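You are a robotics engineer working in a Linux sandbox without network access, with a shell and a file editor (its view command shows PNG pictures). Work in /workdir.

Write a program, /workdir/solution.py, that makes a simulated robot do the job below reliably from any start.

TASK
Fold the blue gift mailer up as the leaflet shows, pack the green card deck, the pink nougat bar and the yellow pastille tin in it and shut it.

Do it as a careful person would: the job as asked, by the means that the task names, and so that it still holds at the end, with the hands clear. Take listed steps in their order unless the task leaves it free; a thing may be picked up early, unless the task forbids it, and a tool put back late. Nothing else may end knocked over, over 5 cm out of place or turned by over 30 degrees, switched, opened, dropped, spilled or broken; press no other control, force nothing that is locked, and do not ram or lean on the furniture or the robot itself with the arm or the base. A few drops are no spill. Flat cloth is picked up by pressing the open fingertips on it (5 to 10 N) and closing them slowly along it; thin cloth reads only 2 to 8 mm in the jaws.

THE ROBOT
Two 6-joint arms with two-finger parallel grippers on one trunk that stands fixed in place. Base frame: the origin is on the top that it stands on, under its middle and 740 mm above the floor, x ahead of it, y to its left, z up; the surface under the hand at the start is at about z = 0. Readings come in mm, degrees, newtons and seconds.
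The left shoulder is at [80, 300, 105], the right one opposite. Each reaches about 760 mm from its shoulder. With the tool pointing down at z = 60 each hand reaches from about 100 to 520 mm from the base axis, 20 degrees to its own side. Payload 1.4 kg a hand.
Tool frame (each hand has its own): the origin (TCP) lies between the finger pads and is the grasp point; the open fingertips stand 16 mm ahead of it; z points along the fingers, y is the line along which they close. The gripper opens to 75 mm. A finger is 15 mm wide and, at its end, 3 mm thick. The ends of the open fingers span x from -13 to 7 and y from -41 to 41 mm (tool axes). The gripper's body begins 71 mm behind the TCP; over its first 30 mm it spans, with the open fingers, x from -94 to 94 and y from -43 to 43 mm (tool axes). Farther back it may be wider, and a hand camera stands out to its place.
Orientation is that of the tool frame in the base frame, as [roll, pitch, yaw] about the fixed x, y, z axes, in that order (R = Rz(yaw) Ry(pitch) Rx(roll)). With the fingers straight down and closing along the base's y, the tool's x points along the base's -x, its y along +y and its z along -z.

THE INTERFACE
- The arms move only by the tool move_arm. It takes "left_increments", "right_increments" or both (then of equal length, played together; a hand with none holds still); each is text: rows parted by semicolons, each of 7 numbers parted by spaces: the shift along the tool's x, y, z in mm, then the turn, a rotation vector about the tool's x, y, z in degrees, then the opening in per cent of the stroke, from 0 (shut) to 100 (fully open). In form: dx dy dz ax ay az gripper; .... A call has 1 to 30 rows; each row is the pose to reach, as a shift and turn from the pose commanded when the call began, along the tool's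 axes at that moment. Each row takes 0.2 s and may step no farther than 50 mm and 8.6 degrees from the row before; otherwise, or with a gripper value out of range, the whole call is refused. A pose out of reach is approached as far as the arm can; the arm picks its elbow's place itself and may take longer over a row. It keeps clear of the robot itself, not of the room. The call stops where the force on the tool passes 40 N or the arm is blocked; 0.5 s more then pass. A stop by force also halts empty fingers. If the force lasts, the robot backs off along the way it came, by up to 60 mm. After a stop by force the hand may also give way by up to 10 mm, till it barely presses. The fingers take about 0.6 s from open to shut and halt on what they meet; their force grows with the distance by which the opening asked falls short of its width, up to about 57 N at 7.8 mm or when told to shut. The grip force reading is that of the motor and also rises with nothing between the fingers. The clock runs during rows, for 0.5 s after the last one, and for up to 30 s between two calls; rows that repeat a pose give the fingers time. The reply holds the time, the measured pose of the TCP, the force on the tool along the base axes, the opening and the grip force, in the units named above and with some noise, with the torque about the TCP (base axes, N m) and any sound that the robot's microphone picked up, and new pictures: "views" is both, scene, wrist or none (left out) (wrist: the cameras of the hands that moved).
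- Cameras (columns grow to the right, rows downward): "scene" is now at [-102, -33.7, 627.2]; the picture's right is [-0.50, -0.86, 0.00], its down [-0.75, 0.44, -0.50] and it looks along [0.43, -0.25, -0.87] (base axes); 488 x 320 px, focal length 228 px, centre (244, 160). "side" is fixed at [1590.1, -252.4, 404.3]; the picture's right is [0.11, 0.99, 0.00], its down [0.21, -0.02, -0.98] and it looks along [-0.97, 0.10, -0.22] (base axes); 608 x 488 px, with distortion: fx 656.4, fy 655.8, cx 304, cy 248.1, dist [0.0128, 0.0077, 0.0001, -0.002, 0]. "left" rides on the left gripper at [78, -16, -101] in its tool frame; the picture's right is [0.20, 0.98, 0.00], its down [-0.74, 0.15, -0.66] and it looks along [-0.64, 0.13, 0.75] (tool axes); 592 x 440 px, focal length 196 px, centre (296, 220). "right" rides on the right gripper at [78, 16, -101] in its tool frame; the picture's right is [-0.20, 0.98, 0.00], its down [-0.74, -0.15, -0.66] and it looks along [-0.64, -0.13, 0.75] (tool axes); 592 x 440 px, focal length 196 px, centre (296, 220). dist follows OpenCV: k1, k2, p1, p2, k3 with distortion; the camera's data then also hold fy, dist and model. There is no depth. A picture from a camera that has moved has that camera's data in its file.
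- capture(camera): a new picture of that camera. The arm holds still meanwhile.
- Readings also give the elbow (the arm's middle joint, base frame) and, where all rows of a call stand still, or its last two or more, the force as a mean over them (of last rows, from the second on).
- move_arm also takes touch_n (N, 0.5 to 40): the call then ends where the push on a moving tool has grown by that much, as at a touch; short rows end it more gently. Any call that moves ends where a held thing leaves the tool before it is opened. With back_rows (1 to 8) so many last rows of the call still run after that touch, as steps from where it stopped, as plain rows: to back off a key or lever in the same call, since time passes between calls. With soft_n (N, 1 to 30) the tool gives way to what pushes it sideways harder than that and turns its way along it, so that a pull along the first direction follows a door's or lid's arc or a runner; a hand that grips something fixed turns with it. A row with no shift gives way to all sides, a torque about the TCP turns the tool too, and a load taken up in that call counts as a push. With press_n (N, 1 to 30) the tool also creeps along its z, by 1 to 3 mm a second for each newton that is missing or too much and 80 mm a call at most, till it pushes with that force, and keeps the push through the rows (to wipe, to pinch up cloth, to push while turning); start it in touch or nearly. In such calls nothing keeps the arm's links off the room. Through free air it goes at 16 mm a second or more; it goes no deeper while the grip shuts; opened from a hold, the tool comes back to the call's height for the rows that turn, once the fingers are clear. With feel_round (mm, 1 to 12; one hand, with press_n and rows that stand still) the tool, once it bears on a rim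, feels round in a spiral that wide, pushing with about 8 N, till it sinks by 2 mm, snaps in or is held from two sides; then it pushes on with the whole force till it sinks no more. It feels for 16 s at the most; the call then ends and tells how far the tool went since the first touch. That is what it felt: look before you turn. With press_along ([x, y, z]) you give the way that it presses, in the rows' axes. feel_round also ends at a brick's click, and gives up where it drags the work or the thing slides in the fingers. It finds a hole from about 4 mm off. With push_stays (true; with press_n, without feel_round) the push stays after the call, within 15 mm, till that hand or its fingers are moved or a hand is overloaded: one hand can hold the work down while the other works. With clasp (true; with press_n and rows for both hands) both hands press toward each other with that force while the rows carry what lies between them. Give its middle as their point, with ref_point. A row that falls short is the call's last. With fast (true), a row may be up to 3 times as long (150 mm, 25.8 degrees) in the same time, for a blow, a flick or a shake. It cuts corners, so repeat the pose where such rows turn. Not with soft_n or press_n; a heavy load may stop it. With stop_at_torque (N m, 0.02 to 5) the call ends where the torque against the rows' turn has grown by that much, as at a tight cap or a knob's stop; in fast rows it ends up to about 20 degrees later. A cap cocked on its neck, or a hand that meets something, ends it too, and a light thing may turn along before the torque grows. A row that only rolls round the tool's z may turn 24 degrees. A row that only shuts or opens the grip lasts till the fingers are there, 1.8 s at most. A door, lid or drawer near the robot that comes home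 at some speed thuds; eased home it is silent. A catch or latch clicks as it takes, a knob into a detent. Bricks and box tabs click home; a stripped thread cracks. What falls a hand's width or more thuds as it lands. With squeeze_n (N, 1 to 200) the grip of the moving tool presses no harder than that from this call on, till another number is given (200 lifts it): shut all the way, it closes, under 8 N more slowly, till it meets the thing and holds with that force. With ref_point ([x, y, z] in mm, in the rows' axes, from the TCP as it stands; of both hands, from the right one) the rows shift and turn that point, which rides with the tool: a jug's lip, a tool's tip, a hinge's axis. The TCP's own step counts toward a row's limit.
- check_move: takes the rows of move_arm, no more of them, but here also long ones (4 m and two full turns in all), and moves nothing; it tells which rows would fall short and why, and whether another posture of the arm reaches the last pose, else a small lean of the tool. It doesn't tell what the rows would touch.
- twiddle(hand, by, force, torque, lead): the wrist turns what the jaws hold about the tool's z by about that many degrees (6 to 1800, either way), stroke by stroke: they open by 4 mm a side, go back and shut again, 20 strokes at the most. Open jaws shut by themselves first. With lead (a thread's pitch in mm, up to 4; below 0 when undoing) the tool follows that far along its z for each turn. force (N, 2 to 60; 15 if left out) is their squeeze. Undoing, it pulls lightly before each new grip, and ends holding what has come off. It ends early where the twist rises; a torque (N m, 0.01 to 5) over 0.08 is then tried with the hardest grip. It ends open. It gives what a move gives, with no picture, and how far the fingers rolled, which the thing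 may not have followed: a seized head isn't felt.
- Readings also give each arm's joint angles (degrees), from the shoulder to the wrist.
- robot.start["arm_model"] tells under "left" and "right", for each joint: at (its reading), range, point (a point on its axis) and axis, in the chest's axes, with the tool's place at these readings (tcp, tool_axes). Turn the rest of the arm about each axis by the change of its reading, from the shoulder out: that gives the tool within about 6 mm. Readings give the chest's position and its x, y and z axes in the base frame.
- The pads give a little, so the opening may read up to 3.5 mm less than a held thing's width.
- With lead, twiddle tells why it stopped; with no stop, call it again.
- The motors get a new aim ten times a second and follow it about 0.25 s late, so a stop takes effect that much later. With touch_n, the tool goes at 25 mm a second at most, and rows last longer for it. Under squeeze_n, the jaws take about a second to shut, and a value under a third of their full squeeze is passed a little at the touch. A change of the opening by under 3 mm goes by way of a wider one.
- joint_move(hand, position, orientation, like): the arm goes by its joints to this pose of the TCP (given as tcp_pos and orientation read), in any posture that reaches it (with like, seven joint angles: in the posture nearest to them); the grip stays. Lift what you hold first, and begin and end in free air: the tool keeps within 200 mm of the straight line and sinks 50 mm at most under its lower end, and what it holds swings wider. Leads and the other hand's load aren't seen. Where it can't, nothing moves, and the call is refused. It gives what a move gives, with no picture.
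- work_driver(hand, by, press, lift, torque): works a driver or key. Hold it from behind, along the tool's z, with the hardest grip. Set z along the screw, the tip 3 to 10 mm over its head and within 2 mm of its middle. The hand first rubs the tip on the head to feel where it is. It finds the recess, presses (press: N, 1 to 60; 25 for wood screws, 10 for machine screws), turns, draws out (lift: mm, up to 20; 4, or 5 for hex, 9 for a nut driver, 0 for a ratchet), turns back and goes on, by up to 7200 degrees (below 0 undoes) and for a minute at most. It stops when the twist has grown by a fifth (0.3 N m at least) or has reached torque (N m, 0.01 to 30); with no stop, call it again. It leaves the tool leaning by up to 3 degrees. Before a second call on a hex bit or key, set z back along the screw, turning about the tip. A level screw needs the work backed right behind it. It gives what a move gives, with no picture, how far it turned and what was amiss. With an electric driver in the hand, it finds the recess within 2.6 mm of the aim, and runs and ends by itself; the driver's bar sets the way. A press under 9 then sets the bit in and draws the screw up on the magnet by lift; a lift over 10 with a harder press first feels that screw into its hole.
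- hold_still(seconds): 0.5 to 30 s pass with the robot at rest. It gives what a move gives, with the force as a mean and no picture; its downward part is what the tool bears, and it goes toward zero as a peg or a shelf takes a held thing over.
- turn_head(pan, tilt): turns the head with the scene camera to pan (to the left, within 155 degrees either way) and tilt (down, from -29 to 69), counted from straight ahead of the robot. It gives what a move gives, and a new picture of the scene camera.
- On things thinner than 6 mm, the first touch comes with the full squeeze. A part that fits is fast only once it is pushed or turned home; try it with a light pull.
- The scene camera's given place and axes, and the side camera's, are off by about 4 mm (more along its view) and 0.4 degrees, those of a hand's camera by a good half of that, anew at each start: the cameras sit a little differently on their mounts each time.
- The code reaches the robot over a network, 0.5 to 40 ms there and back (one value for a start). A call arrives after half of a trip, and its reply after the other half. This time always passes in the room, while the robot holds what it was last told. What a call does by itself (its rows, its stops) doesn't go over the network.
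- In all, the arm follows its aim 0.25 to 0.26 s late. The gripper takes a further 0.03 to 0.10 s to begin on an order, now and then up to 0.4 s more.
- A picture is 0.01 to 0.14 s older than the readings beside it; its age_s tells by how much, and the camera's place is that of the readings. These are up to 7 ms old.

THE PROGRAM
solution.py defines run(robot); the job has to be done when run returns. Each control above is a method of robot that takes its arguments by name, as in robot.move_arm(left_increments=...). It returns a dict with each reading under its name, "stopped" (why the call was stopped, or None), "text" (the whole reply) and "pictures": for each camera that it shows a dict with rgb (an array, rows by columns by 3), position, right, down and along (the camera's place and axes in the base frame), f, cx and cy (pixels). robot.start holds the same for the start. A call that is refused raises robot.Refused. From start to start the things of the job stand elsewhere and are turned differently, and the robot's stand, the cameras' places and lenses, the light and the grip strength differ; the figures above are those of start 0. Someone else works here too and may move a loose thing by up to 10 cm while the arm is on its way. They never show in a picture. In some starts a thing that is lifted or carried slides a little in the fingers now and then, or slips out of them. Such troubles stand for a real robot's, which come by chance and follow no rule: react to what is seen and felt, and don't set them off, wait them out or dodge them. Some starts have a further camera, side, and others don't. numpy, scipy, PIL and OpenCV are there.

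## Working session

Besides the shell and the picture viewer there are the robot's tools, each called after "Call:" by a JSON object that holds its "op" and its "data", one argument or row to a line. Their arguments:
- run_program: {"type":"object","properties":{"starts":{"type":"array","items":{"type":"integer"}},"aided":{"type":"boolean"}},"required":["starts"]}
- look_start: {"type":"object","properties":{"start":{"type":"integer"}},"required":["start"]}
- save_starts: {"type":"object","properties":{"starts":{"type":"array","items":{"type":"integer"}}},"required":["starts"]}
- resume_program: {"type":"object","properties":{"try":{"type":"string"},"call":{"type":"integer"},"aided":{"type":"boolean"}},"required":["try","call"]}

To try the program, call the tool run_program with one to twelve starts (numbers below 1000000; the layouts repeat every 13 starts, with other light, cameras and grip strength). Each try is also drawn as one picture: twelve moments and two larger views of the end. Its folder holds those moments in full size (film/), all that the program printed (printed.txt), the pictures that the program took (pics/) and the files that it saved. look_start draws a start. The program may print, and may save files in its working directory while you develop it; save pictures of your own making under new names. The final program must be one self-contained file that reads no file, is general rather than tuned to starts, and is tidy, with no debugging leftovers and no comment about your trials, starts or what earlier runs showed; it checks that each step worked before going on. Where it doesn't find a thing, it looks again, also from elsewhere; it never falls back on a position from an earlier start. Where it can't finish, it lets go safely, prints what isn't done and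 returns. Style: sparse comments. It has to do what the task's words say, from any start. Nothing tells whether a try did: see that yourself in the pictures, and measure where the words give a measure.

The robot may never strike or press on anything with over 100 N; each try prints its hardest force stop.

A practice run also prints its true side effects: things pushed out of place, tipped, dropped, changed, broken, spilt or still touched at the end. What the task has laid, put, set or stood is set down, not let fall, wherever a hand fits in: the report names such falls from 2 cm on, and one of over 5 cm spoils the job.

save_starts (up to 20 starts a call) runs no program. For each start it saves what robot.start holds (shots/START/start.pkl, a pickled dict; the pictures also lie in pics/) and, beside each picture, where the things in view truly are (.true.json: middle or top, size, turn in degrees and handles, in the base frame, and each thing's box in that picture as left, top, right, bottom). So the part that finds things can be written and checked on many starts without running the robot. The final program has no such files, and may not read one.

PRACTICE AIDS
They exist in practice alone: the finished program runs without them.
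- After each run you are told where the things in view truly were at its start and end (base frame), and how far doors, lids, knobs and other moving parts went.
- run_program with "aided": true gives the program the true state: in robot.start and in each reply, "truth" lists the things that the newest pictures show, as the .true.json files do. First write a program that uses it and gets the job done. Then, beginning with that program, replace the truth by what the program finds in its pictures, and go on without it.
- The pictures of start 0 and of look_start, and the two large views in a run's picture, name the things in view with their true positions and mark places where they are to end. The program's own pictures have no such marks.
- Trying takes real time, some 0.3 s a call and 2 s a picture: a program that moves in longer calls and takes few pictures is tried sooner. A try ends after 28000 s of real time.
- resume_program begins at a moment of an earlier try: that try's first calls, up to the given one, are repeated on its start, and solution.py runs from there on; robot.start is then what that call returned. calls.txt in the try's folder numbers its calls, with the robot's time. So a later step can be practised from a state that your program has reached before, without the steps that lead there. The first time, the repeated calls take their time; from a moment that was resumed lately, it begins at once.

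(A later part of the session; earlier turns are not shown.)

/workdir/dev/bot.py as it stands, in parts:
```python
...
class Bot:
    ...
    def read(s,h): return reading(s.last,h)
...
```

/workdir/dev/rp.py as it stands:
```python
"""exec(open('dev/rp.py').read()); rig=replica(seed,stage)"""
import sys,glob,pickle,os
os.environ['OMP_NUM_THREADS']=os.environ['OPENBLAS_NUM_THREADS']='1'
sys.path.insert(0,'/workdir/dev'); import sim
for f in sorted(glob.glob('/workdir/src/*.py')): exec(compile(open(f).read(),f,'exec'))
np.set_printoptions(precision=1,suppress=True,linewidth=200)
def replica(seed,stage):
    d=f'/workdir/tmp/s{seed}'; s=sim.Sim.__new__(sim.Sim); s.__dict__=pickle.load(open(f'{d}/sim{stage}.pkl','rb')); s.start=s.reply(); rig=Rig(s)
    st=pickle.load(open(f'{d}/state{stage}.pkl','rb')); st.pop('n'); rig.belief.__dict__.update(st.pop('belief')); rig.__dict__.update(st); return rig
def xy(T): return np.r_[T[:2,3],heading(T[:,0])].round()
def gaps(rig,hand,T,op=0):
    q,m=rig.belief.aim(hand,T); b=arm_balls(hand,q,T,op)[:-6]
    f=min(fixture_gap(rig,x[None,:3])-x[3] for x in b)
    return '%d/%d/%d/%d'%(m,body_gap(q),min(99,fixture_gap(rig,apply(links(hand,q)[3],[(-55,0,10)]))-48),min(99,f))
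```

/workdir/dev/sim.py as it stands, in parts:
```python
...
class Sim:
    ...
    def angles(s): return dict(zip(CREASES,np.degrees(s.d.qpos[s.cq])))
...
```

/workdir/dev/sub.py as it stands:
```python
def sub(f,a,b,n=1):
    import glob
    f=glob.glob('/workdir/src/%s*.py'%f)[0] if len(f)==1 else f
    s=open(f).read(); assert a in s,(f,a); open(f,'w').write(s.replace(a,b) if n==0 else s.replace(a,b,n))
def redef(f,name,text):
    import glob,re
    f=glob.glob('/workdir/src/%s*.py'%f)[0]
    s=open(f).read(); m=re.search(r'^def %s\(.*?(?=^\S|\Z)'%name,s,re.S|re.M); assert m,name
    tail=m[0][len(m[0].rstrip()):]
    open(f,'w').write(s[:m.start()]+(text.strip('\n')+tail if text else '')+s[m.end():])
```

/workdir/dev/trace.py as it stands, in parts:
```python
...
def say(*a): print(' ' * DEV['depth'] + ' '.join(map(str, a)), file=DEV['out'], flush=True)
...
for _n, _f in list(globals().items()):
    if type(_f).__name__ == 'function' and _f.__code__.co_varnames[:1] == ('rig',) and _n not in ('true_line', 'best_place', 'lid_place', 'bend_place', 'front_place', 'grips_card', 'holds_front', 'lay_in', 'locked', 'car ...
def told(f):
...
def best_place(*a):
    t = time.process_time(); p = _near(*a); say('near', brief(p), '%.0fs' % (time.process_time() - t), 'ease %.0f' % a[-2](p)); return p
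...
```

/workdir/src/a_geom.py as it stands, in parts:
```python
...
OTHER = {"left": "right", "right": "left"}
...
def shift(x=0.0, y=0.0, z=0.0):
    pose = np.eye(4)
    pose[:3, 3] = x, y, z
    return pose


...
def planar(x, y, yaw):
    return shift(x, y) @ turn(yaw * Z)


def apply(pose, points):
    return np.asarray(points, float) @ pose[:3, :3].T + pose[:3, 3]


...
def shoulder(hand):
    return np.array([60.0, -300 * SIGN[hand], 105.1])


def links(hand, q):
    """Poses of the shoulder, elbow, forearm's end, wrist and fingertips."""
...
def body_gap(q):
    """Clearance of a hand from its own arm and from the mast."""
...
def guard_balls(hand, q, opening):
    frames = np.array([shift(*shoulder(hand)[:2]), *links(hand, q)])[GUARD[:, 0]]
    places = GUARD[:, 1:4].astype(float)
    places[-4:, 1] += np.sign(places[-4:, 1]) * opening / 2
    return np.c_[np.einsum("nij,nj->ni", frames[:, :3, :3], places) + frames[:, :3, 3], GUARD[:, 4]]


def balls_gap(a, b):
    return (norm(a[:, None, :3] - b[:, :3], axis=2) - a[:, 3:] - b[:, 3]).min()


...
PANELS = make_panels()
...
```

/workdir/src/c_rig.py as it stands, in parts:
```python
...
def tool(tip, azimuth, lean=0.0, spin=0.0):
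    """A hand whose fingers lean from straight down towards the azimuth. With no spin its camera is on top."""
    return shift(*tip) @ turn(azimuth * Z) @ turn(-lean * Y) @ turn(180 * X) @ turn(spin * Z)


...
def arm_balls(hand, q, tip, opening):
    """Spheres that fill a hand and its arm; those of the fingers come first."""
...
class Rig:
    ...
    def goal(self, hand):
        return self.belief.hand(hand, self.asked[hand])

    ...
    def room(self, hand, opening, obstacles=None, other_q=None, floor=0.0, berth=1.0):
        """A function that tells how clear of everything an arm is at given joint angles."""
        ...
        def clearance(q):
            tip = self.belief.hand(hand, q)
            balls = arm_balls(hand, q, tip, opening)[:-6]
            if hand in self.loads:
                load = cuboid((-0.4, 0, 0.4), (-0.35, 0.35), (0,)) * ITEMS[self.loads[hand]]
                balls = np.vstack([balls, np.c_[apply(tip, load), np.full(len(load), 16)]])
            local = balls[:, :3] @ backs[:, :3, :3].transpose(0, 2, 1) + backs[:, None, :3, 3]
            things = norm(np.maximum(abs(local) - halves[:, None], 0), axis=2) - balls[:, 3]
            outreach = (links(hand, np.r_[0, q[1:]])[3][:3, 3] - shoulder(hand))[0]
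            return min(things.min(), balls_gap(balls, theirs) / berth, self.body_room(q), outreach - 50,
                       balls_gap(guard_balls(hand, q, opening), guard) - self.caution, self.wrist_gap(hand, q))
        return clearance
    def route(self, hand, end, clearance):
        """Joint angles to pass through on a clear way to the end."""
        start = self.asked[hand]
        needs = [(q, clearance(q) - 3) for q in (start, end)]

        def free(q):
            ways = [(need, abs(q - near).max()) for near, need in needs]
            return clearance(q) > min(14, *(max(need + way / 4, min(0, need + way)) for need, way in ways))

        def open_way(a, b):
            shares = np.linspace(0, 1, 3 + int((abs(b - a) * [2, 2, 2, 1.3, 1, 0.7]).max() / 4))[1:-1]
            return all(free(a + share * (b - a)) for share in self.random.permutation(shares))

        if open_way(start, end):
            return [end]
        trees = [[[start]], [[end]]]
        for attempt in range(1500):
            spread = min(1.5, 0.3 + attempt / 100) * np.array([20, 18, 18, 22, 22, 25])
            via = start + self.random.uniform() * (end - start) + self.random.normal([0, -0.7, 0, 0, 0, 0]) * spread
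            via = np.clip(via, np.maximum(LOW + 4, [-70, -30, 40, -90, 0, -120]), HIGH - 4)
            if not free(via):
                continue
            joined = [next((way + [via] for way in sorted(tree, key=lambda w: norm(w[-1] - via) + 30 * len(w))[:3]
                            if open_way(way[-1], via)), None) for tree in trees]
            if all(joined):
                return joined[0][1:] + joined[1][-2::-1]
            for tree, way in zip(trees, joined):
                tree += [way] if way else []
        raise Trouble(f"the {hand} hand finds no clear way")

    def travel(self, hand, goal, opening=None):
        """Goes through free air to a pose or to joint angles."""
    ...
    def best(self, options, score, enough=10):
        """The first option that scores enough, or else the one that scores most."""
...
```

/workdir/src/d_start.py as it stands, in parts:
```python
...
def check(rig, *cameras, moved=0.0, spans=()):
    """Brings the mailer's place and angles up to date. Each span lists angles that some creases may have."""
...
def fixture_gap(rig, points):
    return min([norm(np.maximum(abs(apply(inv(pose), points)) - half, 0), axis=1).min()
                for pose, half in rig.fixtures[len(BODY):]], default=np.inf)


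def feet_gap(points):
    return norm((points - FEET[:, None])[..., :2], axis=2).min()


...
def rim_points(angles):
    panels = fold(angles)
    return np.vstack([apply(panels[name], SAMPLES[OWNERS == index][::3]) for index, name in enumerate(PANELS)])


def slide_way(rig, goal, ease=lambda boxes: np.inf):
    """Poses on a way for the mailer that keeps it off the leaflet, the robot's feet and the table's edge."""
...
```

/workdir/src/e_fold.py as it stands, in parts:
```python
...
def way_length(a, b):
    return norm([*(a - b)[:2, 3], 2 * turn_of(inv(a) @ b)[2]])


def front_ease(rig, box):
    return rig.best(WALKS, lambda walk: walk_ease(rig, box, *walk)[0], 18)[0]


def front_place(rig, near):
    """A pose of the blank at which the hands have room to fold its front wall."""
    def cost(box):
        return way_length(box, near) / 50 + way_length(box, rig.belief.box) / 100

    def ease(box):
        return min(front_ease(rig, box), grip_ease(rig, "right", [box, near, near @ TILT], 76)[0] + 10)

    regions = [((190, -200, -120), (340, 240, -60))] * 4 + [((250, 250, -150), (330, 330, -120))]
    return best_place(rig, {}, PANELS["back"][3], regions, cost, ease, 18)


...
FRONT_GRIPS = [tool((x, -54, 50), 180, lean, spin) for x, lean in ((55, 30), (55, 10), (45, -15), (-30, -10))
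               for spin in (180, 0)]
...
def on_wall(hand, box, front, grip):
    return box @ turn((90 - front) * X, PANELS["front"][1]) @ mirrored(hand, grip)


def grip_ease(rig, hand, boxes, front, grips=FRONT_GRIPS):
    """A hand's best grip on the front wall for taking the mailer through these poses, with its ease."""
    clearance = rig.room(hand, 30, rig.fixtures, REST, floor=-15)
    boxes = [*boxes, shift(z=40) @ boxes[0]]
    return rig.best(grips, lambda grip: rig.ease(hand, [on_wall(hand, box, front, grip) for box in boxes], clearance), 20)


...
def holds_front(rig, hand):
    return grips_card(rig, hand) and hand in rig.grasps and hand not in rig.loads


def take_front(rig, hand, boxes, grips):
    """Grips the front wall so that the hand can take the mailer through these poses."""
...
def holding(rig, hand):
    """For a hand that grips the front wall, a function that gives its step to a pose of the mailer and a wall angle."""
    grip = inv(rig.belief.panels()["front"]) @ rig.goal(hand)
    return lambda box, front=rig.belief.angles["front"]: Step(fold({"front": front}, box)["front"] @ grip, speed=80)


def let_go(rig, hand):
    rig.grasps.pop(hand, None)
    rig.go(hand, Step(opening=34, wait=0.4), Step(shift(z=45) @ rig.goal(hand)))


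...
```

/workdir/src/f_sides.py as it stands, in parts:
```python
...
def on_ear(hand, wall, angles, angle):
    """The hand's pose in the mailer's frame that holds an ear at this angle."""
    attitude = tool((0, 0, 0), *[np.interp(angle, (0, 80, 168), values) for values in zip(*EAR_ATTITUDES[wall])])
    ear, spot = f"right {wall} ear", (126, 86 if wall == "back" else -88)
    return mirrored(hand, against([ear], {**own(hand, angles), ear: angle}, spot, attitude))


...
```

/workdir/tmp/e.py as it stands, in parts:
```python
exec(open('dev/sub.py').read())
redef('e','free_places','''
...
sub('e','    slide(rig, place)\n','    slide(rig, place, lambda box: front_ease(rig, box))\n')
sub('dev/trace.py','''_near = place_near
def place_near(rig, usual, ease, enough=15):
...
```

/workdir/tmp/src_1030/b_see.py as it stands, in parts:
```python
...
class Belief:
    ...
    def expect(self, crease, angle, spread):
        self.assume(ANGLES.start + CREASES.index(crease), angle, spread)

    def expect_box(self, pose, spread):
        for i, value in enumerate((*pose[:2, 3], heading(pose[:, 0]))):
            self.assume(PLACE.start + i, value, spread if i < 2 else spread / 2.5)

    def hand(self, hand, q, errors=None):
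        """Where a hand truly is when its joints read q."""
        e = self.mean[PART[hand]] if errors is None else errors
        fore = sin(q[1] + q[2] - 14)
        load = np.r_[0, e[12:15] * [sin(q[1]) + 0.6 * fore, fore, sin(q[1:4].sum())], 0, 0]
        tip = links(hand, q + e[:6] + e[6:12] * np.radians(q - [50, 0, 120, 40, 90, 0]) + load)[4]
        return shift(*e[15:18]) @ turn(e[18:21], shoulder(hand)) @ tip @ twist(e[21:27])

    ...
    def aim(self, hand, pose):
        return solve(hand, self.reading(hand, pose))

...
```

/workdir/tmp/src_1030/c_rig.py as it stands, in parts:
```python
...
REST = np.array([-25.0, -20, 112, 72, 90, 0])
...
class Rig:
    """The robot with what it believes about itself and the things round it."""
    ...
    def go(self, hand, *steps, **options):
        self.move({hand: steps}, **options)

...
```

```bash
cd /workdir && python - <<'E'
exec(open('dev/sub.py').read())
redef('e','front_place','''def front_place(rig, near):
    """A pose of the blank at which the hands have room to fold its front wall."""
    def cost(box):
        return way_length(box, near) / 70 + way_length(box, rig.belief.box) / 140

    regions = [((190, -200, -120), (340, 240, -60))] * 4 + [((250, 250, -150), (330, 330, -120))]
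    return best_place(rig, {}, PANELS["back"][3], regions, cost, lambda box: front_ease(rig, box), 18)
''')
redef('e','bring','''def carrying_way(rig, hand, place, grips):
    return slide_way(rig, place, lambda boxes: grip_ease(rig, hand, boxes, rig.belief.angles["front"], grips)[0])[::2]


def hand_over(rig, hand, way, grips):
    """Where a hand cannot reach the mailer, the other one takes it along the first part of the way."""
    def ease(count):
        return min(grip_ease(rig, other, way[:count + 1], front)[0] if count else np.inf,
                   grip_ease(rig, hand, [way[count], way[-1]], front, grips)[0] + 14 * (count == 0))

    other, front = OTHER[hand], rig.belief.angles["front"]
    if count := rig.best(range(len(way)), ease)[1]:
        rig.travel(hand, REST)
        rig.go(other, *map(take_front(rig, other, way[1:count + 1], FRONT_GRIPS), way[1:count + 1]))
        rig.belief.expect_box(way[count], 5)
        let_go(rig, other)
        rig.travel(other, REST)


def bring(rig, hand, place, later=(), grips=FRONT_GRIPS):
    """Takes the mailer by its front wall to a place and keeps hold of it."""
    if not holds_front(rig, hand):
        hand_over(rig, hand, slide_way(rig, place)[::2], grips)
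    way = slide_way(rig, place, lambda boxes: grip_ease(rig, hand, boxes, rig.belief.angles["front"], grips)[0])[2::2]
    rig.go(hand, *map(take_front(rig, hand, [*way, *later], grips), way))
    rig.belief.expect_box(place, 5)
    check(rig, "scene", hand)
    return holding(rig, hand)
''')
redef('e','carrying_way','')
sub('dev/trace.py',"'grips_card',","'grips_card', 'hand_over',")
E
./batch "1 99 tries=2" 4 11; ./sum 4 11; W=1200 ./br 4 11; grep '> slide' tmp/s4/out.txt tmp/s11/out.txt
```

```text
4: 4 call 197 t329 cpu50 FAILED Trouble('the right back ear does not stay folded')
   RETRY [fold_ears:87, fold_ear:74, travel:266] stopped in row 13 (right hand): force
11:  FAILED Trouble('the left hand finds no clear way')
   RETRY [raise_front:134, fold_front:110, travel:265, route:258] the left hand finds no clear way
   RETRY [raise_front:134, fold_front:110, travel:265, route:258] the left hand finds no clear way
4:|1 e17 e18 |2 e16 r(212,184,-90) |3 e17 r(127,-8,-83) |4 e15 r(207,-23,-92) e15 r(201,-52,-97) |5 e-10 l(213,54,-104) e-7 l(195,56,-101) e18 l(213,44,-97) 
11:|1 e18 e19 e19 e19 
tmp/s4/out.txt:> slide [ 290.  295.    0. -137.]  call 44 t80
tmp/s11/out.txt:> slide [ 291.  323.    0. -136.]  call 52 t99
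tmp/s11/out.txt:> slide [ 292.  320.    0. -137.]  call 97 t160
```

```bash
cd /workdir && cat > dev/x_dbg.py <<'E'
_route=Rig.route
def route(self,hand,end,clearance):
    try: return _route(self,hand,end,clearance)
    except Trouble:
        o=OTHER[hand]; say('ROUTE',hand,self.asked[hand],end,'other',self.asked[o],{k[:3]:v[:2,3] for k,v in self.items.items()})
        for s in np.linspace(0,1,9):
            q=self.asked[hand]+s*(end-self.asked[hand]); b=arm_balls(hand,q,self.belief.hand(hand,q),44)[:-6]
            say(' ',links(hand,q)[4][:3,3].round(),'c%.0f body%.0f out%.0f other%.0f guard%.0f'%(clearance(q),body_gap(q),(links(hand, np.r_[0, q[1:]])[3][:3, 3] - shoulder(hand))[0]-50,balls_gap(b,arm_balls(o,self.asked[o],self.goal(o),0)),balls_gap(guard_balls(hand,q,44),guard_balls(o,self.asked[o],0))))
        raise
Rig.route=route
E
./rs 11 1 1 tries=1 x=dev/x_dbg.py; grep -A9 ROUTE tmp/s11/out.txt | head -12; sed -n '/== 5/,$p' tmp/s4/out.txt | cut -c1-200 | head -24
```

```text
failed
 ROUTE left [-25. -20. 112.  72.  90.   0.] [-51.7  -2.9 126.4  53.9  88.7  88.1] other [ 69.4  50.6  77.2  35.7 105.2 101.5] {'gre': array([140., 530.]), 'pin': array([ 240., -330.]), 'yel': array([ 20., 510.])}
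   [245. 386. 146.] c8 body59 out147 other148 guard8
   [249. 391. 131.] c8 body69 out157 other143 guard8
   [253. 398. 117.] c8 body85 out166 other129 guard8
   [257. 406. 103.] c8 body105 out174 other125 guard8
   [260. 416.  88.] c8 body123 out181 other131 guard8
   [262. 427.  74.] c8 body125 out187 other144 guard8
   [263. 440.  59.] c8 body128 out192 other159 guard8
   [261. 454.  44.] c8 body125 out195 other172 guard8
   [256. 469.  28.] c8 body122 out197 other177 guard8
== 5 fold the right ears in
> fold_ears right call 197 t329
 > fold_ear right back call 197 t329
  near [ 213.   54.    0. -104.] 22s ease -10
  > bring left [ 213.   54.    0. -104.] call 198 t332
   fit 200 l 0.95 box [202.7 -52.9 -96.8] t0 l[ 1.1 -2.1  0.6] F 78/76 B 70/69 lfe 100/88 lbe 88/87 lw 2/-0
   fit 204 sl 0.94 box [ 213.2   53.6 -104.2] t0 l[ 1.9 -0.6  0.7] F 78/77 B 69/70 lfe 99/88 lbe 89/87
    hits {'Lfin-front': 5}
  !! 205 stopp stopped in row 13 (right hand): force
RETRY ['fold_ears:87', 'fold_ear:74', 'travel:266'] a move ended early: stopped in row 13 (right hand): force box [ 213.2   53.6 -104.2] t0 l[ 2.1 -0.6  0.8] r[-0.3 -0.1 -0.4] F 78/77 B 69/69 lfe 99/8
> recover  call 205 t343
 fit 211 slr 0.90 box [ 216.4   47.9 -105.3] t0 l[ 1.8 -1.4  0.6] F 78/75 B 69/69 lfe 99/88 lbe 88/87 rfe 5/-0
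 fit 218 slr 0.87 box [ 216.1   47.8 -105.3] t0 F 78/75 B 69/68 lfe 99/88 lbe 88/87 rbe 11/-0
  hits {'Lfin-front': 2, 'Rhous-leaflet': 273}
> fold_ears right call 218 t357
 > fold_ear right back call 218 t357
  near [ 195.   56.    0. -101.] 24s ease -7
  > bring left [ 195.   56.    0. -101.] call 218 t357
   fit 220 l 0.98 box [ 217.8   46.6 -105. ] t0 l[ 1.  -2.6  0.9] F 78/75 B 69/68 lfe 99/88 lbe 88/87 rbe 4/-0
   fit 224 sl 0.95 box [ 195.4   56.1 -101.1] t0 l[ 1.9 -0.3  0.9] F 78/78 B 69/69 lfe 99/88 lbe 88/87 rbe 4/-0
    hits {'Lfin-front': 6}
  fit 226 r 1.00 box [ 195.1   55.6 -101.1] t1 l[ 1.8 -0.4  0.5] r[-0.5  0.9  0. ] F 78/77 B 69/69 lfe 97/88 lbe 88/87
  !! 227 stopp stopped in row 2 (right hand): force
  > gauge right back ear (0,110) right scene call 228 t375
```

```bash
cd /workdir && python - <<'E'
exec(open('dev/sub.py').read())
sub('c','balls_gap(guard_balls(hand, q, opening), guard)','balls_gap(guard_balls(hand, q, opening)[5:], guard)')
sub('c','''            return clearance(q) > min(14, *(max''','''            return clearance(q) > min(berth, *(max''')
sub('c','''        start = self.asked[hand]
        needs =''','''        start, berth = self.asked[hand], 14
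        needs =''')
sub('c','''        for attempt in range(1500):
''','''        for attempt in range(1500):
            berth = min(berth, 20 - attempt / 75)
''')
E
cat > tmp/t.py <<'E'
exec(open('dev/rp.py').read())
rig=replica(4,5); belief=rig.belief; belief.expect('back',62,1); shape=rim_points(belief.angles); hand,wall='right','back'
course = [on_ear(hand, wall, belief.angles, angle) @ shift(z=-back) for angle, back in ((-18, 25), (-18, 0), (15, 0), (62, 25), (115, 0), (171, 0))]
GR=[(x,l,s) for x in(52,20,-20) for l in(38,22,5,-12) for s in(180,0)]; R=[]
free=rig.room(hand,0,rig.fixtures,REST,-30)
for p in rig.random.uniform((110,-150,-135),(330,300,-60),(7000,3)):
    box=planar(*p); th=apply(box,shape)
    if fixture_gap(rig,th)<12 or feet_gap(th)<55: continue
    e=rig.ease(hand,box@course,free)
    if e<5: continue
    G=[]
    for x,l,s in GR:
        g=tool((x,-54,51),180,l,s); a=grip_ease(rig,'left',[box],77,[g])[0]
        if a>0: G.append((int(min(a,rig.ease(hand,box@course,rig.room(hand,0,rig.fixtures,belief.aim('left',on_wall('left',box,77,g))[0],-30)))),(x,l,s)))
    R.append((max(G,default=(-99,))[0],p.round(),int(e),int(fixture_gap(rig,th)),sorted(G)[::-1][:3]))
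print(len(R))
for r in sorted(R,key=lambda r:-r[0])[:16]: print(*r)
E
python tmp/t.py
```

```text
0
```

```bash
cd /workdir && wc -l src/*.py && cat mk rs batch && cat src/h_run.py
```

```text
   231 src/a_geom.py
   440 src/b_see.py
   329 src/c_rig.py
   340 src/d_start.py
   361 src/e_fold.py
   296 src/f_sides.py
   221 src/g_shut.py
   105 src/h_run.py
  2323 total
#!/usr/bin/env python
"""mk [final | first last [rundir]] [at=call] [x=extra.py] [moves=1]"""
import sys,glob,pickle
a=[x for x in sys.argv[1:] if '=' not in x]; kw=dict(x.split('=') for x in sys.argv[1:] if '=' in x)
s=''.join(open(f).read() for f in sorted(glob.glob('/workdir/src/*.py')))
if a!=['final']:
    s+=(open(kw['x']).read() if 'x' in kw else '')+open('/workdir/dev/trace.py').read()+f"DEV.update(first={a[0]},last={a[1]},moves={kw.get('moves',0)},tries={kw.get('tries',0)})\n"
    if a[2:]:
        d=f'/workdir/runs/{a[2]}'
        if 'at' in kw:
            n=int(kw['at']); st=max((x for x in(pickle.load(open(f,'rb')) for f in glob.glob(d+'/state*.pkl')) if x['n']<=n),key=lambda x:x['n'])
            for r in pickle.load(open(d+'/log.pkl','rb')):
                if r['n']>n: break
                st['belief']['mean']=r['mean']; st.update(n=r['n'],asked=r['asked'],openings=r.get('openings') or {h:r[h+'_opening'] for h in('left','right')},**r.get('more',{}))
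                if r['cov'] is not None: st['belief']['cov']=r['cov'].astype(float)
        else: st=pickle.load(open(f'{d}/state{a[0]}.pkl','rb'))
        s+=f"DEV['state']={pickle.dumps(st)!r}\n"; print('resume at call',st['n'])
open('/workdir/solution.py','w').write(s)
#!/usr/bin/env python
"""replica run: rs seed [first [last]] [k=v sim options] ; film via ./film"""
import sys,os,glob,pickle
os.environ['OMP_NUM_THREADS']=os.environ['OPENBLAS_NUM_THREADS']='1'
sys.path.insert(0,'/workdir/dev'); import sim
sim.cv2.setNumThreads(1)
a=[x for x in sys.argv[1:] if '=' not in x]; kw={k:v if k=='x' else eval(v) for k,v in(x.split('=') for x in sys.argv[1:] if '=' in x)}
seed=int(a[0]); first=int(a[1]) if a[1:] else 0; last=int(a[2]) if a[2:] else 99; d=f'/workdir/tmp/s{seed}'; os.makedirs(d,exist_ok=True)
G={}
for f in sorted(glob.glob('/workdir/src/*.py'))+([kw.pop('x')] if 'x' in kw else [])+['/workdir/dev/trace.py']: exec(compile(open(f).read(),f,'exec'),G)
G['DEV'].update(dir=d,first=first,last=last,moves=kw.pop('moves',0),tries=kw.pop('tries',0))
if first:
    s=sim.Sim.__new__(sim.Sim); s.__dict__=pickle.load(open(f'{d}/sim{first}.pkl','rb')); s.__dict__.update(kw); s.start=s.reply(); G['DEV']['state']=open(f'{d}/state{first}.pkl','rb').read()
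else:
    for f in glob.glob(d+'/*'): os.remove(f)
    s=sim.Sim(seed,**{k:kw.pop(k) for k in('err','mu','mut','jit') if k in kw}); s.__dict__.update(kw)
s.film=[s.d.time,.2]; s.frames=[]; G['run'](s); pickle.dump(s.__dict__,open(d+'/end.pkl','wb'))
#!/bin/bash
# batch "args" seeds... : replica runs, two at a time, from a frozen copy of src
a=$1; shift
printf '%s\n' "$@" | xargs -P2 -I{} sh -c "./rs {} $a >tmp/b{}.log 2>&1"


# ---------------------------------------------------------------- the job

# A stage is done when its creases have their least angles. Its spans tell how a mishap may leave them.
Stage = namedtuple("Stage", "name work least spans", defaults=({}, ()))
WINGS = [f"{side} wing" for side in HANDS]
ATTEMPTS = 5


def ears_stage(side):
    ears = [f"{side} {wall} ear" for wall in EAR_BENDS]
    return Stage(f"fold the {side} ears in", lambda rig: fold_ears(rig, side), dict.fromkeys(ears, EAR_LEAST),
                 [span(ear, 0, 110) for ear in ears])


STAGES = [Stage("find the mailer", survey),
          Stage("fold the front wall up", raise_front, {"front": 55}, [span("front", 0, 100)]),
          Stage("lift the lid", lift_lid, {"back": 35}, [span("back", 0, 100)]),
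          Stage("fold the back wall up", bend_back, {"back": 62}, [span("back", 0, 100)]),
          *map(ears_stage, HANDS),
          *[Stage(f"fold the {side} wall", lambda rig, side=side: fold_side(rig, side), {}, side_spans(side))
            for side in HANDS[::-1]],
          Stage("set the mailer between the hands", move_to_packing),
          *[Stage(f"pack the {name}", lambda rig, name=name: pack(rig, name)) for name in ITEMS],
          Stage("fold the tuck", fold_tuck, {"tuck": 45}, [span("tuck", 0, 100)]),
          Stage("fold the wings", fold_wings, dict.fromkeys(WINGS, 25), [span(wing, 0, 80) for wing in WINGS]),
          Stage("lead the wings in", lower_lid, {"lid": 16, **dict.fromkeys(WINGS, 75)}, [lid_span((50, 88))]),
          Stage("shut the lid", shut_lid, {"lid": 85}, [lid_span()]),
          Stage("take the hands away", Rig.rest)]


def back_off(rig, hand):
    """Loosens a hand's grip on the mailer and draws the hand out of whatever it is close to."""
    belief, pose, width = rig.belief, rig.pose(hand), rig.width(hand)
    if holds_front(rig, hand):
        grip = on_wall(hand, np.eye(4), belief.angles["front"], rig.grasps[hand])
        belief.expect_box(pose @ inv(grip), 10)
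        rig.go(hand, Step(belief.box @ grip, speed=60))
        let_go(rig, hand)
        return
    if hand in rig.loads and not holds(rig, hand, rig.loads[hand]):
        del rig.loads[hand], rig.grasps[hand]
    opening = 0 if hand in rig.loads or width < 1.2 else np.clip(width + 15, 30, STROKE)
    room = rig.room(hand, max(width, opening))
    ends = [shift(z=up) @ pose @ shift(z=-back)
            for back, up in ((0, 0), (45, 0), (80, 0), (35, 35), (0, 45), (60, 60), (0, 90), (15, 15))]
    _, end = rig.best(ends, lambda end: rig.ease(hand, [end], room))
    rig.go(hand, Step(pose, opening, wait=0.4), Step(end, speed=60))


def withdraw(rig, spans=()):
    """Frees the hands, a gripping one last, and takes them to rest."""
    for hand in sorted(HANDS, key=lambda hand: grips_card(rig, hand)):
        with contextlib.suppress(Trouble):
            back_off(rig, hand)
        if hand not in rig.loads:
            rig.grasps.pop(hand, None)
    if rig.table is not None:
        with contextlib.suppress(Trouble):
            check(rig, "scene", *HANDS, moved=8, spans=spans)
    rig.rest()


def recover(rig, stage):
    """Sets down what the hands hold and measures the mailer afresh."""
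    withdraw(rig, stage.spans)
    for hand, name in list(rig.loads.items()):
        outline = apply(rig.belief.box, rim_points(rig.belief.angles))
        park(rig, hand, parking_places(rig, name, rig.pose(hand), [*rig.work_areas, outline]))
        rig.rest()
    if rig.table is not None:
        check(rig, "scene", *HANDS, moved=8, spans=stage.spans)


def carry_out(rig, stage):
    """Works at a stage until it is done. Returns None, or what went wrong in the last attempt."""
    def lacking():
        return [crease for crease, least in stage.least.items() if rig.belief.angles[crease] < least]

    mishap, upset = None, False
    for attempt in range(ATTEMPTS + 1):
        try:
            if upset:
                recover(rig, stage)
            if stage.least and not lacking():
                return None
            if attempt < ATTEMPTS:
                stage.work(rig)
                if not lacking():
                    return None
                mishap, upset = f"the {lacking()[0]} does not stay folded", False
        except (Trouble, rig.robot.Refused) as trouble:
            mishap, upset = str(trouble), True
    return mishap


def run(robot):
    rig = Rig(robot)
    for index, stage in enumerate(STAGES):
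        if mishap := carry_out(rig, stage):
            with contextlib.suppress(Trouble, robot.Refused):
                withdraw(rig)
            print(f"Stopped because {mishap}. Not done: " + "; ".join(stage.name for stage in STAGES[index:]))
            return
```

```bash
cd /workdir && cat src/f_sides.py
```

```text
# ---------------------------------------------------------------- ears and side walls

EAR_PLACES = {"back": (228, 55, -96), "front": (228, 40, -92)}
SIDE_PLACE = (250, 28, -85)
# A right hand's azimuth, lean and spin at the start, in the middle and at the end of folding each ear.
EAR_ATTITUDES = {"back": ((180, 66, 250), (139, 53, 255), (119, 49, 256)),
                 "front": ((150, 34, 240), (145, 28, 226), (140, 22, 211))}
EAR_BENDS = {"back": 171, "front": 165}
EAR_LEAST = 62
SPREAD = 58
TIPPING = 56
LEANING = 84
SIDE_CREASES = ("outer", "top", "inner")
SPRUNG = (82, 43, 75)
# The right hand astride a rolled wall, so deep that its palm bears on the wall's top.
ASTRIDE = tool((90, 17, 15), 180, 0, -90) @ turn(-34 * Y)
TIPPING_GRIPS = [tool((30, -54, 51), 180, lean, 180) for lean in (0, 10)]


def own(hand, angles):
    """The angles of the mailer as the right hand would meet them in this hand's place."""
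    return {name.replace(hand, "@").replace(OTHER[hand], "left").replace("@", "right"): angle
            for name, angle in angles.items()}


def sided(side, place):
    return np.array(place if side == "right" else (place[0], -place[1], -180 - place[2]))


def place_near(rig, usual, ease, enough=15):
    regions = [(usual - reach, usual + reach) for reach in np.array([(25, 35, 10), (45, 80, 20), (80, 170, 35)])]
    return best_place(rig, rig.belief.angles, PANELS["base"][3], regions,
                      lambda box: way_length(box, planar(*usual)) / 20, ease, enough)


def work_place(rig, hand, usual, poses, later_ease=lambda box: np.inf):
    """A pose of the mailer near the usual one at which a hand reaches its poses, and the other hand's grip on it."""
    def ease(box, grip):
        least = min(grip_ease(rig, holder, boxes, belief.angles["front"], [grip])[0] + slack
                    for boxes, slack in (([box], 0), ([belief.box, blend(belief.box, box, 0.5)], 25)))
        held = belief.aim(holder, on_wall(holder, box, belief.angles["front"], grip))[0]
        return min(least, later_ease(box), rig.ease(hand, poses(box), rig.room(hand, 0, rig.fixtures, held, -30)))

    def best_grip(box):
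        return rig.best(SIDE_GRIPS, lambda grip: ease(box, grip))

    belief, holder = rig.belief, OTHER[hand]
    place = place_near(rig, sided(hand, usual), lambda box: best_grip(box)[0])
    return place, best_grip(place)[1:]


def on_ear(hand, wall, angles, angle):
    """The hand's pose in the mailer's frame that holds an ear at this angle."""
    attitude = tool((0, 0, 0), *[np.interp(angle, (0, 80, 168), values) for values in zip(*EAR_ATTITUDES[wall])])
    ear, spot = f"right {wall} ear", (126, 86 if wall == "back" else -88)
    return mirrored(hand, against([ear], {**own(hand, angles), ear: angle}, spot, attitude))


def fold_ear(rig, hand, wall):
    """One hand sweeps an ear inwards while the other holds the front wall."""
    belief, ear = rig.belief, f"{hand} {wall} ear"

    def pose(angle):
        return belief.box @ on_ear(hand, wall, belief.angles, angle)

    start = belief.angles[ear] - 18
    course = [on_ear(hand, wall, belief.angles, angle) @ shift(z=-back)
              for angle, back in ((start, 25), (start, 0), (15, 0), (62, 25), (115, 0), (EAR_BENDS[wall], 0))]
    place, grips = work_place(rig, hand, EAR_PLACES[wall], lambda box: box @ course)
    rig.travel(hand, REST)
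    bring(rig, OTHER[hand], place, grips=grips)
    rig.travel(hand, pose(start) @ shift(z=-25), 0)
    check(rig, hand, moved=1)
    with contextlib.suppress(Trouble):
        rig.go(hand, *[Step(pose(angle), speed=80) for angle in np.linspace(start, EAR_BENDS[wall], 9)], Step(wait=3))
    rig.go(hand, *[Step(pose(angle)) for angle in (140, 115, 90, 62)], Step(pose(62) @ shift(z=-25)))
    for crease in (wall, f"{hand} wing"):
        belief.expect(crease, belief.angles[crease], 5)
    gauge(rig, ear, (0, 110), hand, "scene")


def fold_ears(rig, hand):
    for wall in EAR_BENDS:
        if rig.belief.angles[f"{hand} {wall} ear"] < EAR_LEAST:
            fold_ear(rig, hand, wall)
    let_go(rig, OTHER[hand])


def at_side(hand, box, tip, lean, tilt, opening):
    """The step that brings a hand's inner fingertip to this place beside the mailer."""
    azimuth = 180 + np.interp(tip[0], (110, 190), (0, 9 - SIGN[hand] * heading(box[:, 1])))
    pose = tool(tip, azimuth, lean, -90) @ turn(-tilt * Y) @ shift(y=-opening / 2)
    return Step(box @ mirrored(hand, pose), opening, 70)


def lifting(angle, out=0):
    """The right hand bearing the side wall's three panels at this angle; it opens as they come up."""
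    x, _, z = apply(turn(-angle * Y, 93 * X), (216 + out, 0, -2))
    return (x, -17, z), *(np.interp(angle, (20, 50, 80), values) for values in ((56, 60, 65), (5, 5, 16), (0, 0, 72)))


def rolling(angle):
    """The right hand turning the inner wall over the top by this angle while it backs the outer wall."""
    radius = np.interp(angle, (25, 110, 180), (52, 57, 52))
    x, z = 88 - radius * sin(angle) + 3 * cos(angle), 77 + radius * cos(angle) + 3 * sin(angle)
    across = 94 - x, max(z - 58, np.interp(angle, (110, 150), (10, 0)))
    y, tilt = (np.interp(angle, (30, 75, 135, 165), values) for values in ((-17, -17, 17, 17), (23, 33, 40, 35)))
    return (x, y, z), heading(across), tilt, norm(across)


def over_ears(back, tilt, ear=91):
    """The open right hand with a finger across the top of each ear; a tilt lifts the front finger off."""
    spot = apply(fold({"back": back, "right back ear": ear})["right back ear"], (111, 124.5, PIVOT))
    return turn(-tilt * X, spot) @ tool(spot, 164, 55) @ shift(12, -SPREAD / 2 - 1.5, 11)


def bear_evenly(rig, hand):
    """Presses and rolls the bracing hand until its front finger bears as much as the other."""
    axis = rig.belief.box[:3, 0]
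    for _ in range(12):
        if rig.pose(hand)[2, 3] < over_ears(90, 0)[2, 3] - 14:
            raise Trouble(f"the {hand} hand slipped off the ears")
        if rig.force(hand)[2] < 6:
            rig.go(hand, Step(rig.pushing(hand, rig.goal(hand), -3 * Z)))
        elif rig.reply[hand + "_wrist_torque"] @ axis > 0.02:
            rig.go(hand, Step(shift(z=-0.4) @ turn(axis, rig.pose(hand)[:3, 3]) @ rig.goal(hand)))
        else:
            return


def brace_walls(rig, hand):
    """Holds the front and back walls upright by two ears. Else the other ears do not fit into the side wall."""
    belief, other = rig.belief, OTHER[hand]

    def pose(*state):
        return belief.box @ mirrored(hand, over_ears(*state))

    def pressed(force, *state):
        return Step(rig.pushing(hand, pose(*state), -force * Z - belief.box[:3, 1]), speed=50)

    rig.go(other, holding(rig, other)(belief.box, 90))
    belief.expect("front", 90, 2)
    rig.travel(hand, shift(z=25) @ pose(max(85, belief.angles["back"] + 15), 7), SPREAD)
    check(rig, hand, other, moved=1)
    states = np.linspace((belief.angles["back"], 7, belief.angles[f"{hand} back ear"]), (93, 7, 98), 5)
    rig.go(hand, Step(shift(z=8) @ pose(*states[0])), Step(pose(*states[0])), *[pressed(7, *state) for state in states])
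    rig.go(hand, pressed(13, 93, 6, 98))
    bear_evenly(rig, hand)
    let_go(rig, other)
    check(rig, hand, other, "scene", moved=2, spans=[span("front", 66, 94), span("back", 50, 94)])
    if min(belief.angles["front"], belief.angles["back"]) < 81:
        raise Trouble("the front and back walls do not stand upright")


def tipped(side, angle):
    return turn(SIGN[side] * angle * Y, SIGN[side] * 93 * X)


def tip_over(rig, hand):
    """Tips the mailer onto a flat side wall, which then stands high enough for a finger to get under it."""
    belief, tilts = rig.belief, [tipped(hand, angle) for angle in np.linspace(0, TIPPING, 7)]
    shape = rim_points(belief.angles)
    sweep = np.vstack([apply(tilt, shape[shape[:, 2] > 20]) for tilt in tilts[2::2]])

    def ease(box):
        return min(fixture_gap(rig, apply(box, sweep)),
                   grip_ease(rig, hand, box @ tilts[::2], belief.angles["front"], TIPPING_GRIPS)[0])

    rig.travel(OTHER[hand], REST)
    place = place_near(rig, sided(hand, SIDE_PLACE), ease, 25)
    hold = bring(rig, hand, place, place @ tilts[::2], TIPPING_GRIPS)
    steps = [hold(belief.box @ tilt) for tilt in tilts]
    rig.go(hand, *steps, Step(wait=3), *steps[::-1])
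    let_go(rig, hand)
    if gauge(rig, f"{hand} outer", (0, 60), hand, "scene") < 10:
        raise Trouble(f"the {hand} wall did not come up")


def locked(rig, side):
    """Whether both tabs of a side wall have clicked home. The right wall comes first."""
    return rig.clicks >= (2 if side == "right" else 4)


def side_place(rig, hand):
    def bracing_ease(box):
        brace = rig.pushing(OTHER[hand], box @ mirrored(OTHER[hand], over_ears(93, 0)), -13 * Z - 2 * box[:3, 1])
        return min(grip_ease(rig, hand, [box], rig.belief.angles["front"], SIDE_GRIPS[:1])[0],
                   rig.ease(OTHER[hand], [brace]) + 10)

    course = lifting(18, 45), lifting(18), lifting(50), *map(rolling, (25, 110, 180))
    return work_place(rig, hand, SIDE_PLACE, lambda box: [at_side(hand, box, *c).goal for c in course],
                      lambda box: np.inf if locked(rig, OTHER[hand]) else bracing_ease(box))


def raise_side(rig, hand):
    other = OTHER[hand]
    if rig.belief.angles[f"{hand} outer"] < 10:
        tip_over(rig, hand)
    place, grips = side_place(rig, hand)
    if locked(rig, other):
        rig.travel(hand, REST)
        bring(rig, other, place, grips=grips)
    else:
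        bring(rig, hand, place, grips=SIDE_GRIPS[:1])
        brace_walls(rig, other)


def expect_side(belief, side, angles, spread):
    for crease, angle in zip(SIDE_CREASES, angles):
        belief.expect(f"{side} {crease}", angle, spread)


def roll_side(rig, hand):
    """Stands a side wall up and folds its top over the ears, which then keep the front and back nearly upright."""
    belief, other = rig.belief, OTHER[hand]
    bracing, under = not locked(rig, other), max(4, belief.angles[f"{hand} outer"] - 9)
    rig.travel(hand, at_side(hand, belief.box, *lifting(under, 45)).goal, 0)
    for place in [*map(lifting, np.linspace(under, 90, 8)), *map(rolling, (30, 45, 60, 75))]:
        if bracing:
            bear_evenly(rig, other)
        rig.go(hand, at_side(hand, belief.box, *place), squeeze_n=20)
    expect_side(belief, hand, (90, 64, 11), 4)
    if bracing:
        lifted = shift(z=12) @ rig.pose(other)
        rig.go(other, Step(lifted, speed=40), Step(lifted @ shift(z=-50)))
        for wall in EAR_BENDS:
            belief.expect(wall, LEANING - 1, 1)


def pinch(rig, hand, *steps):
    """Squeezes a rolled wall during these steps and eases off again. Returns how thin the wall became."""
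    with contextlib.suppress(Trouble):
        rig.go(hand, Step(opening=0, wait=1), *steps, squeeze_n=20)
    width = rig.width(hand)
    with contextlib.suppress(Trouble):
        rig.go(hand, Step(opening=width + 4.5, wait=0.4))
    return width


def seat_tabs(rig, hand):
    """Presses a rolled wall down with the palm while pinches lead its tabs into their slots."""
    box = rig.belief.box
    pose = box @ shift((inv(box) @ rig.pose(hand))[0, 3] - 90 * SIGN[hand]) @ mirrored(hand, ASTRIDE)
    rig.go(hand, Step(shift(z=7) @ pose, speed=40))
    idle = rig.force(hand)[2]
    for depth in range(-2, 11, 3):
        rig.go(hand, Step(rig.pushing(hand, shift(z=-depth) @ pose, -6 * Z), speed=40))
        if rig.force(hand)[2] > idle + 6:
            break
    push = 6
    for force in (12, 18, 23, 27, 29, 29):
        pose[2, 3] = rig.pose(hand)[2, 3]
        push = min(force + 4, push + force - rig.force(hand)[2])
        pinch(rig, hand, Step(rig.pushing(hand, pose, -push * Z), speed=15))
    rig.go(hand, Step(shift(z=3) @ rig.pose(hand), speed=40))


def lock_side(rig, hand):
    belief, other = rig.belief, OTHER[hand]
    hold = take_front(rig, other, [], SIDE_GRIPS)
    steps = [at_side(hand, belief.box, *rolling(angle)) for angle in range(60, 181, 15)]
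    if norm((rig.pose(hand) - steps[1].goal)[:3, 3]) > 60:
        rig.travel(hand, shift(*belief.box[:3, :3] @ (20 * SIGN[hand], 0, 25)) @ steps[0].goal, steps[0].opening)
        rig.go(hand, Step(shift(z=-25) @ rig.goal(hand)), steps[0])
    rig.go(hand, *steps[1:], squeeze_n=20)
    # Two leaning walls would prop the top up with their ears.
    rig.go(other, hold(belief.box, 91))
    any(pinch(rig, hand) < 10.5 for _ in range(5))
    seat_tabs(rig, hand)
    rig.go(other, hold(belief.box, LEANING))
    rig.go(hand, Step(opening=30, wait=0.6), Step(rig.pose(hand) @ shift(z=-85)))
    let_go(rig, other)
    belief.expect("front", LEANING, 1)
    belief.expect("back", LEANING, 2)
    expect_side(belief, hand, *(((90, 90, 90), 0.3) if locked(rig, hand) else (SPRUNG, 5)))
    check(rig, "scene", *HANDS, moved=3)


def side_spans(side):
    states = [(outer, top, top // 6) for outer in range(0, 91, 5) for top in (0, 15, 30, 45)]
    creases = [f"{side} {crease}" for crease in SIDE_CREASES]
    return [span("back", 60, 92), [dict(zip(creases, state)) for state in (*states, SPRUNG, (90, 90, 90))]]


def fold_side(rig, hand):
    if locked(rig, hand):
        expect_side(rig.belief, hand, (90, 90, 90), 0.3)
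        return
    if rig.belief.angles[f"{hand} inner"] < 40:
        raise_side(rig, hand)
        roll_side(rig, hand)
    lock_side(rig, hand)
    if not locked(rig, hand):
        raise Trouble(f"the tabs of the {hand} wall did not click")
```

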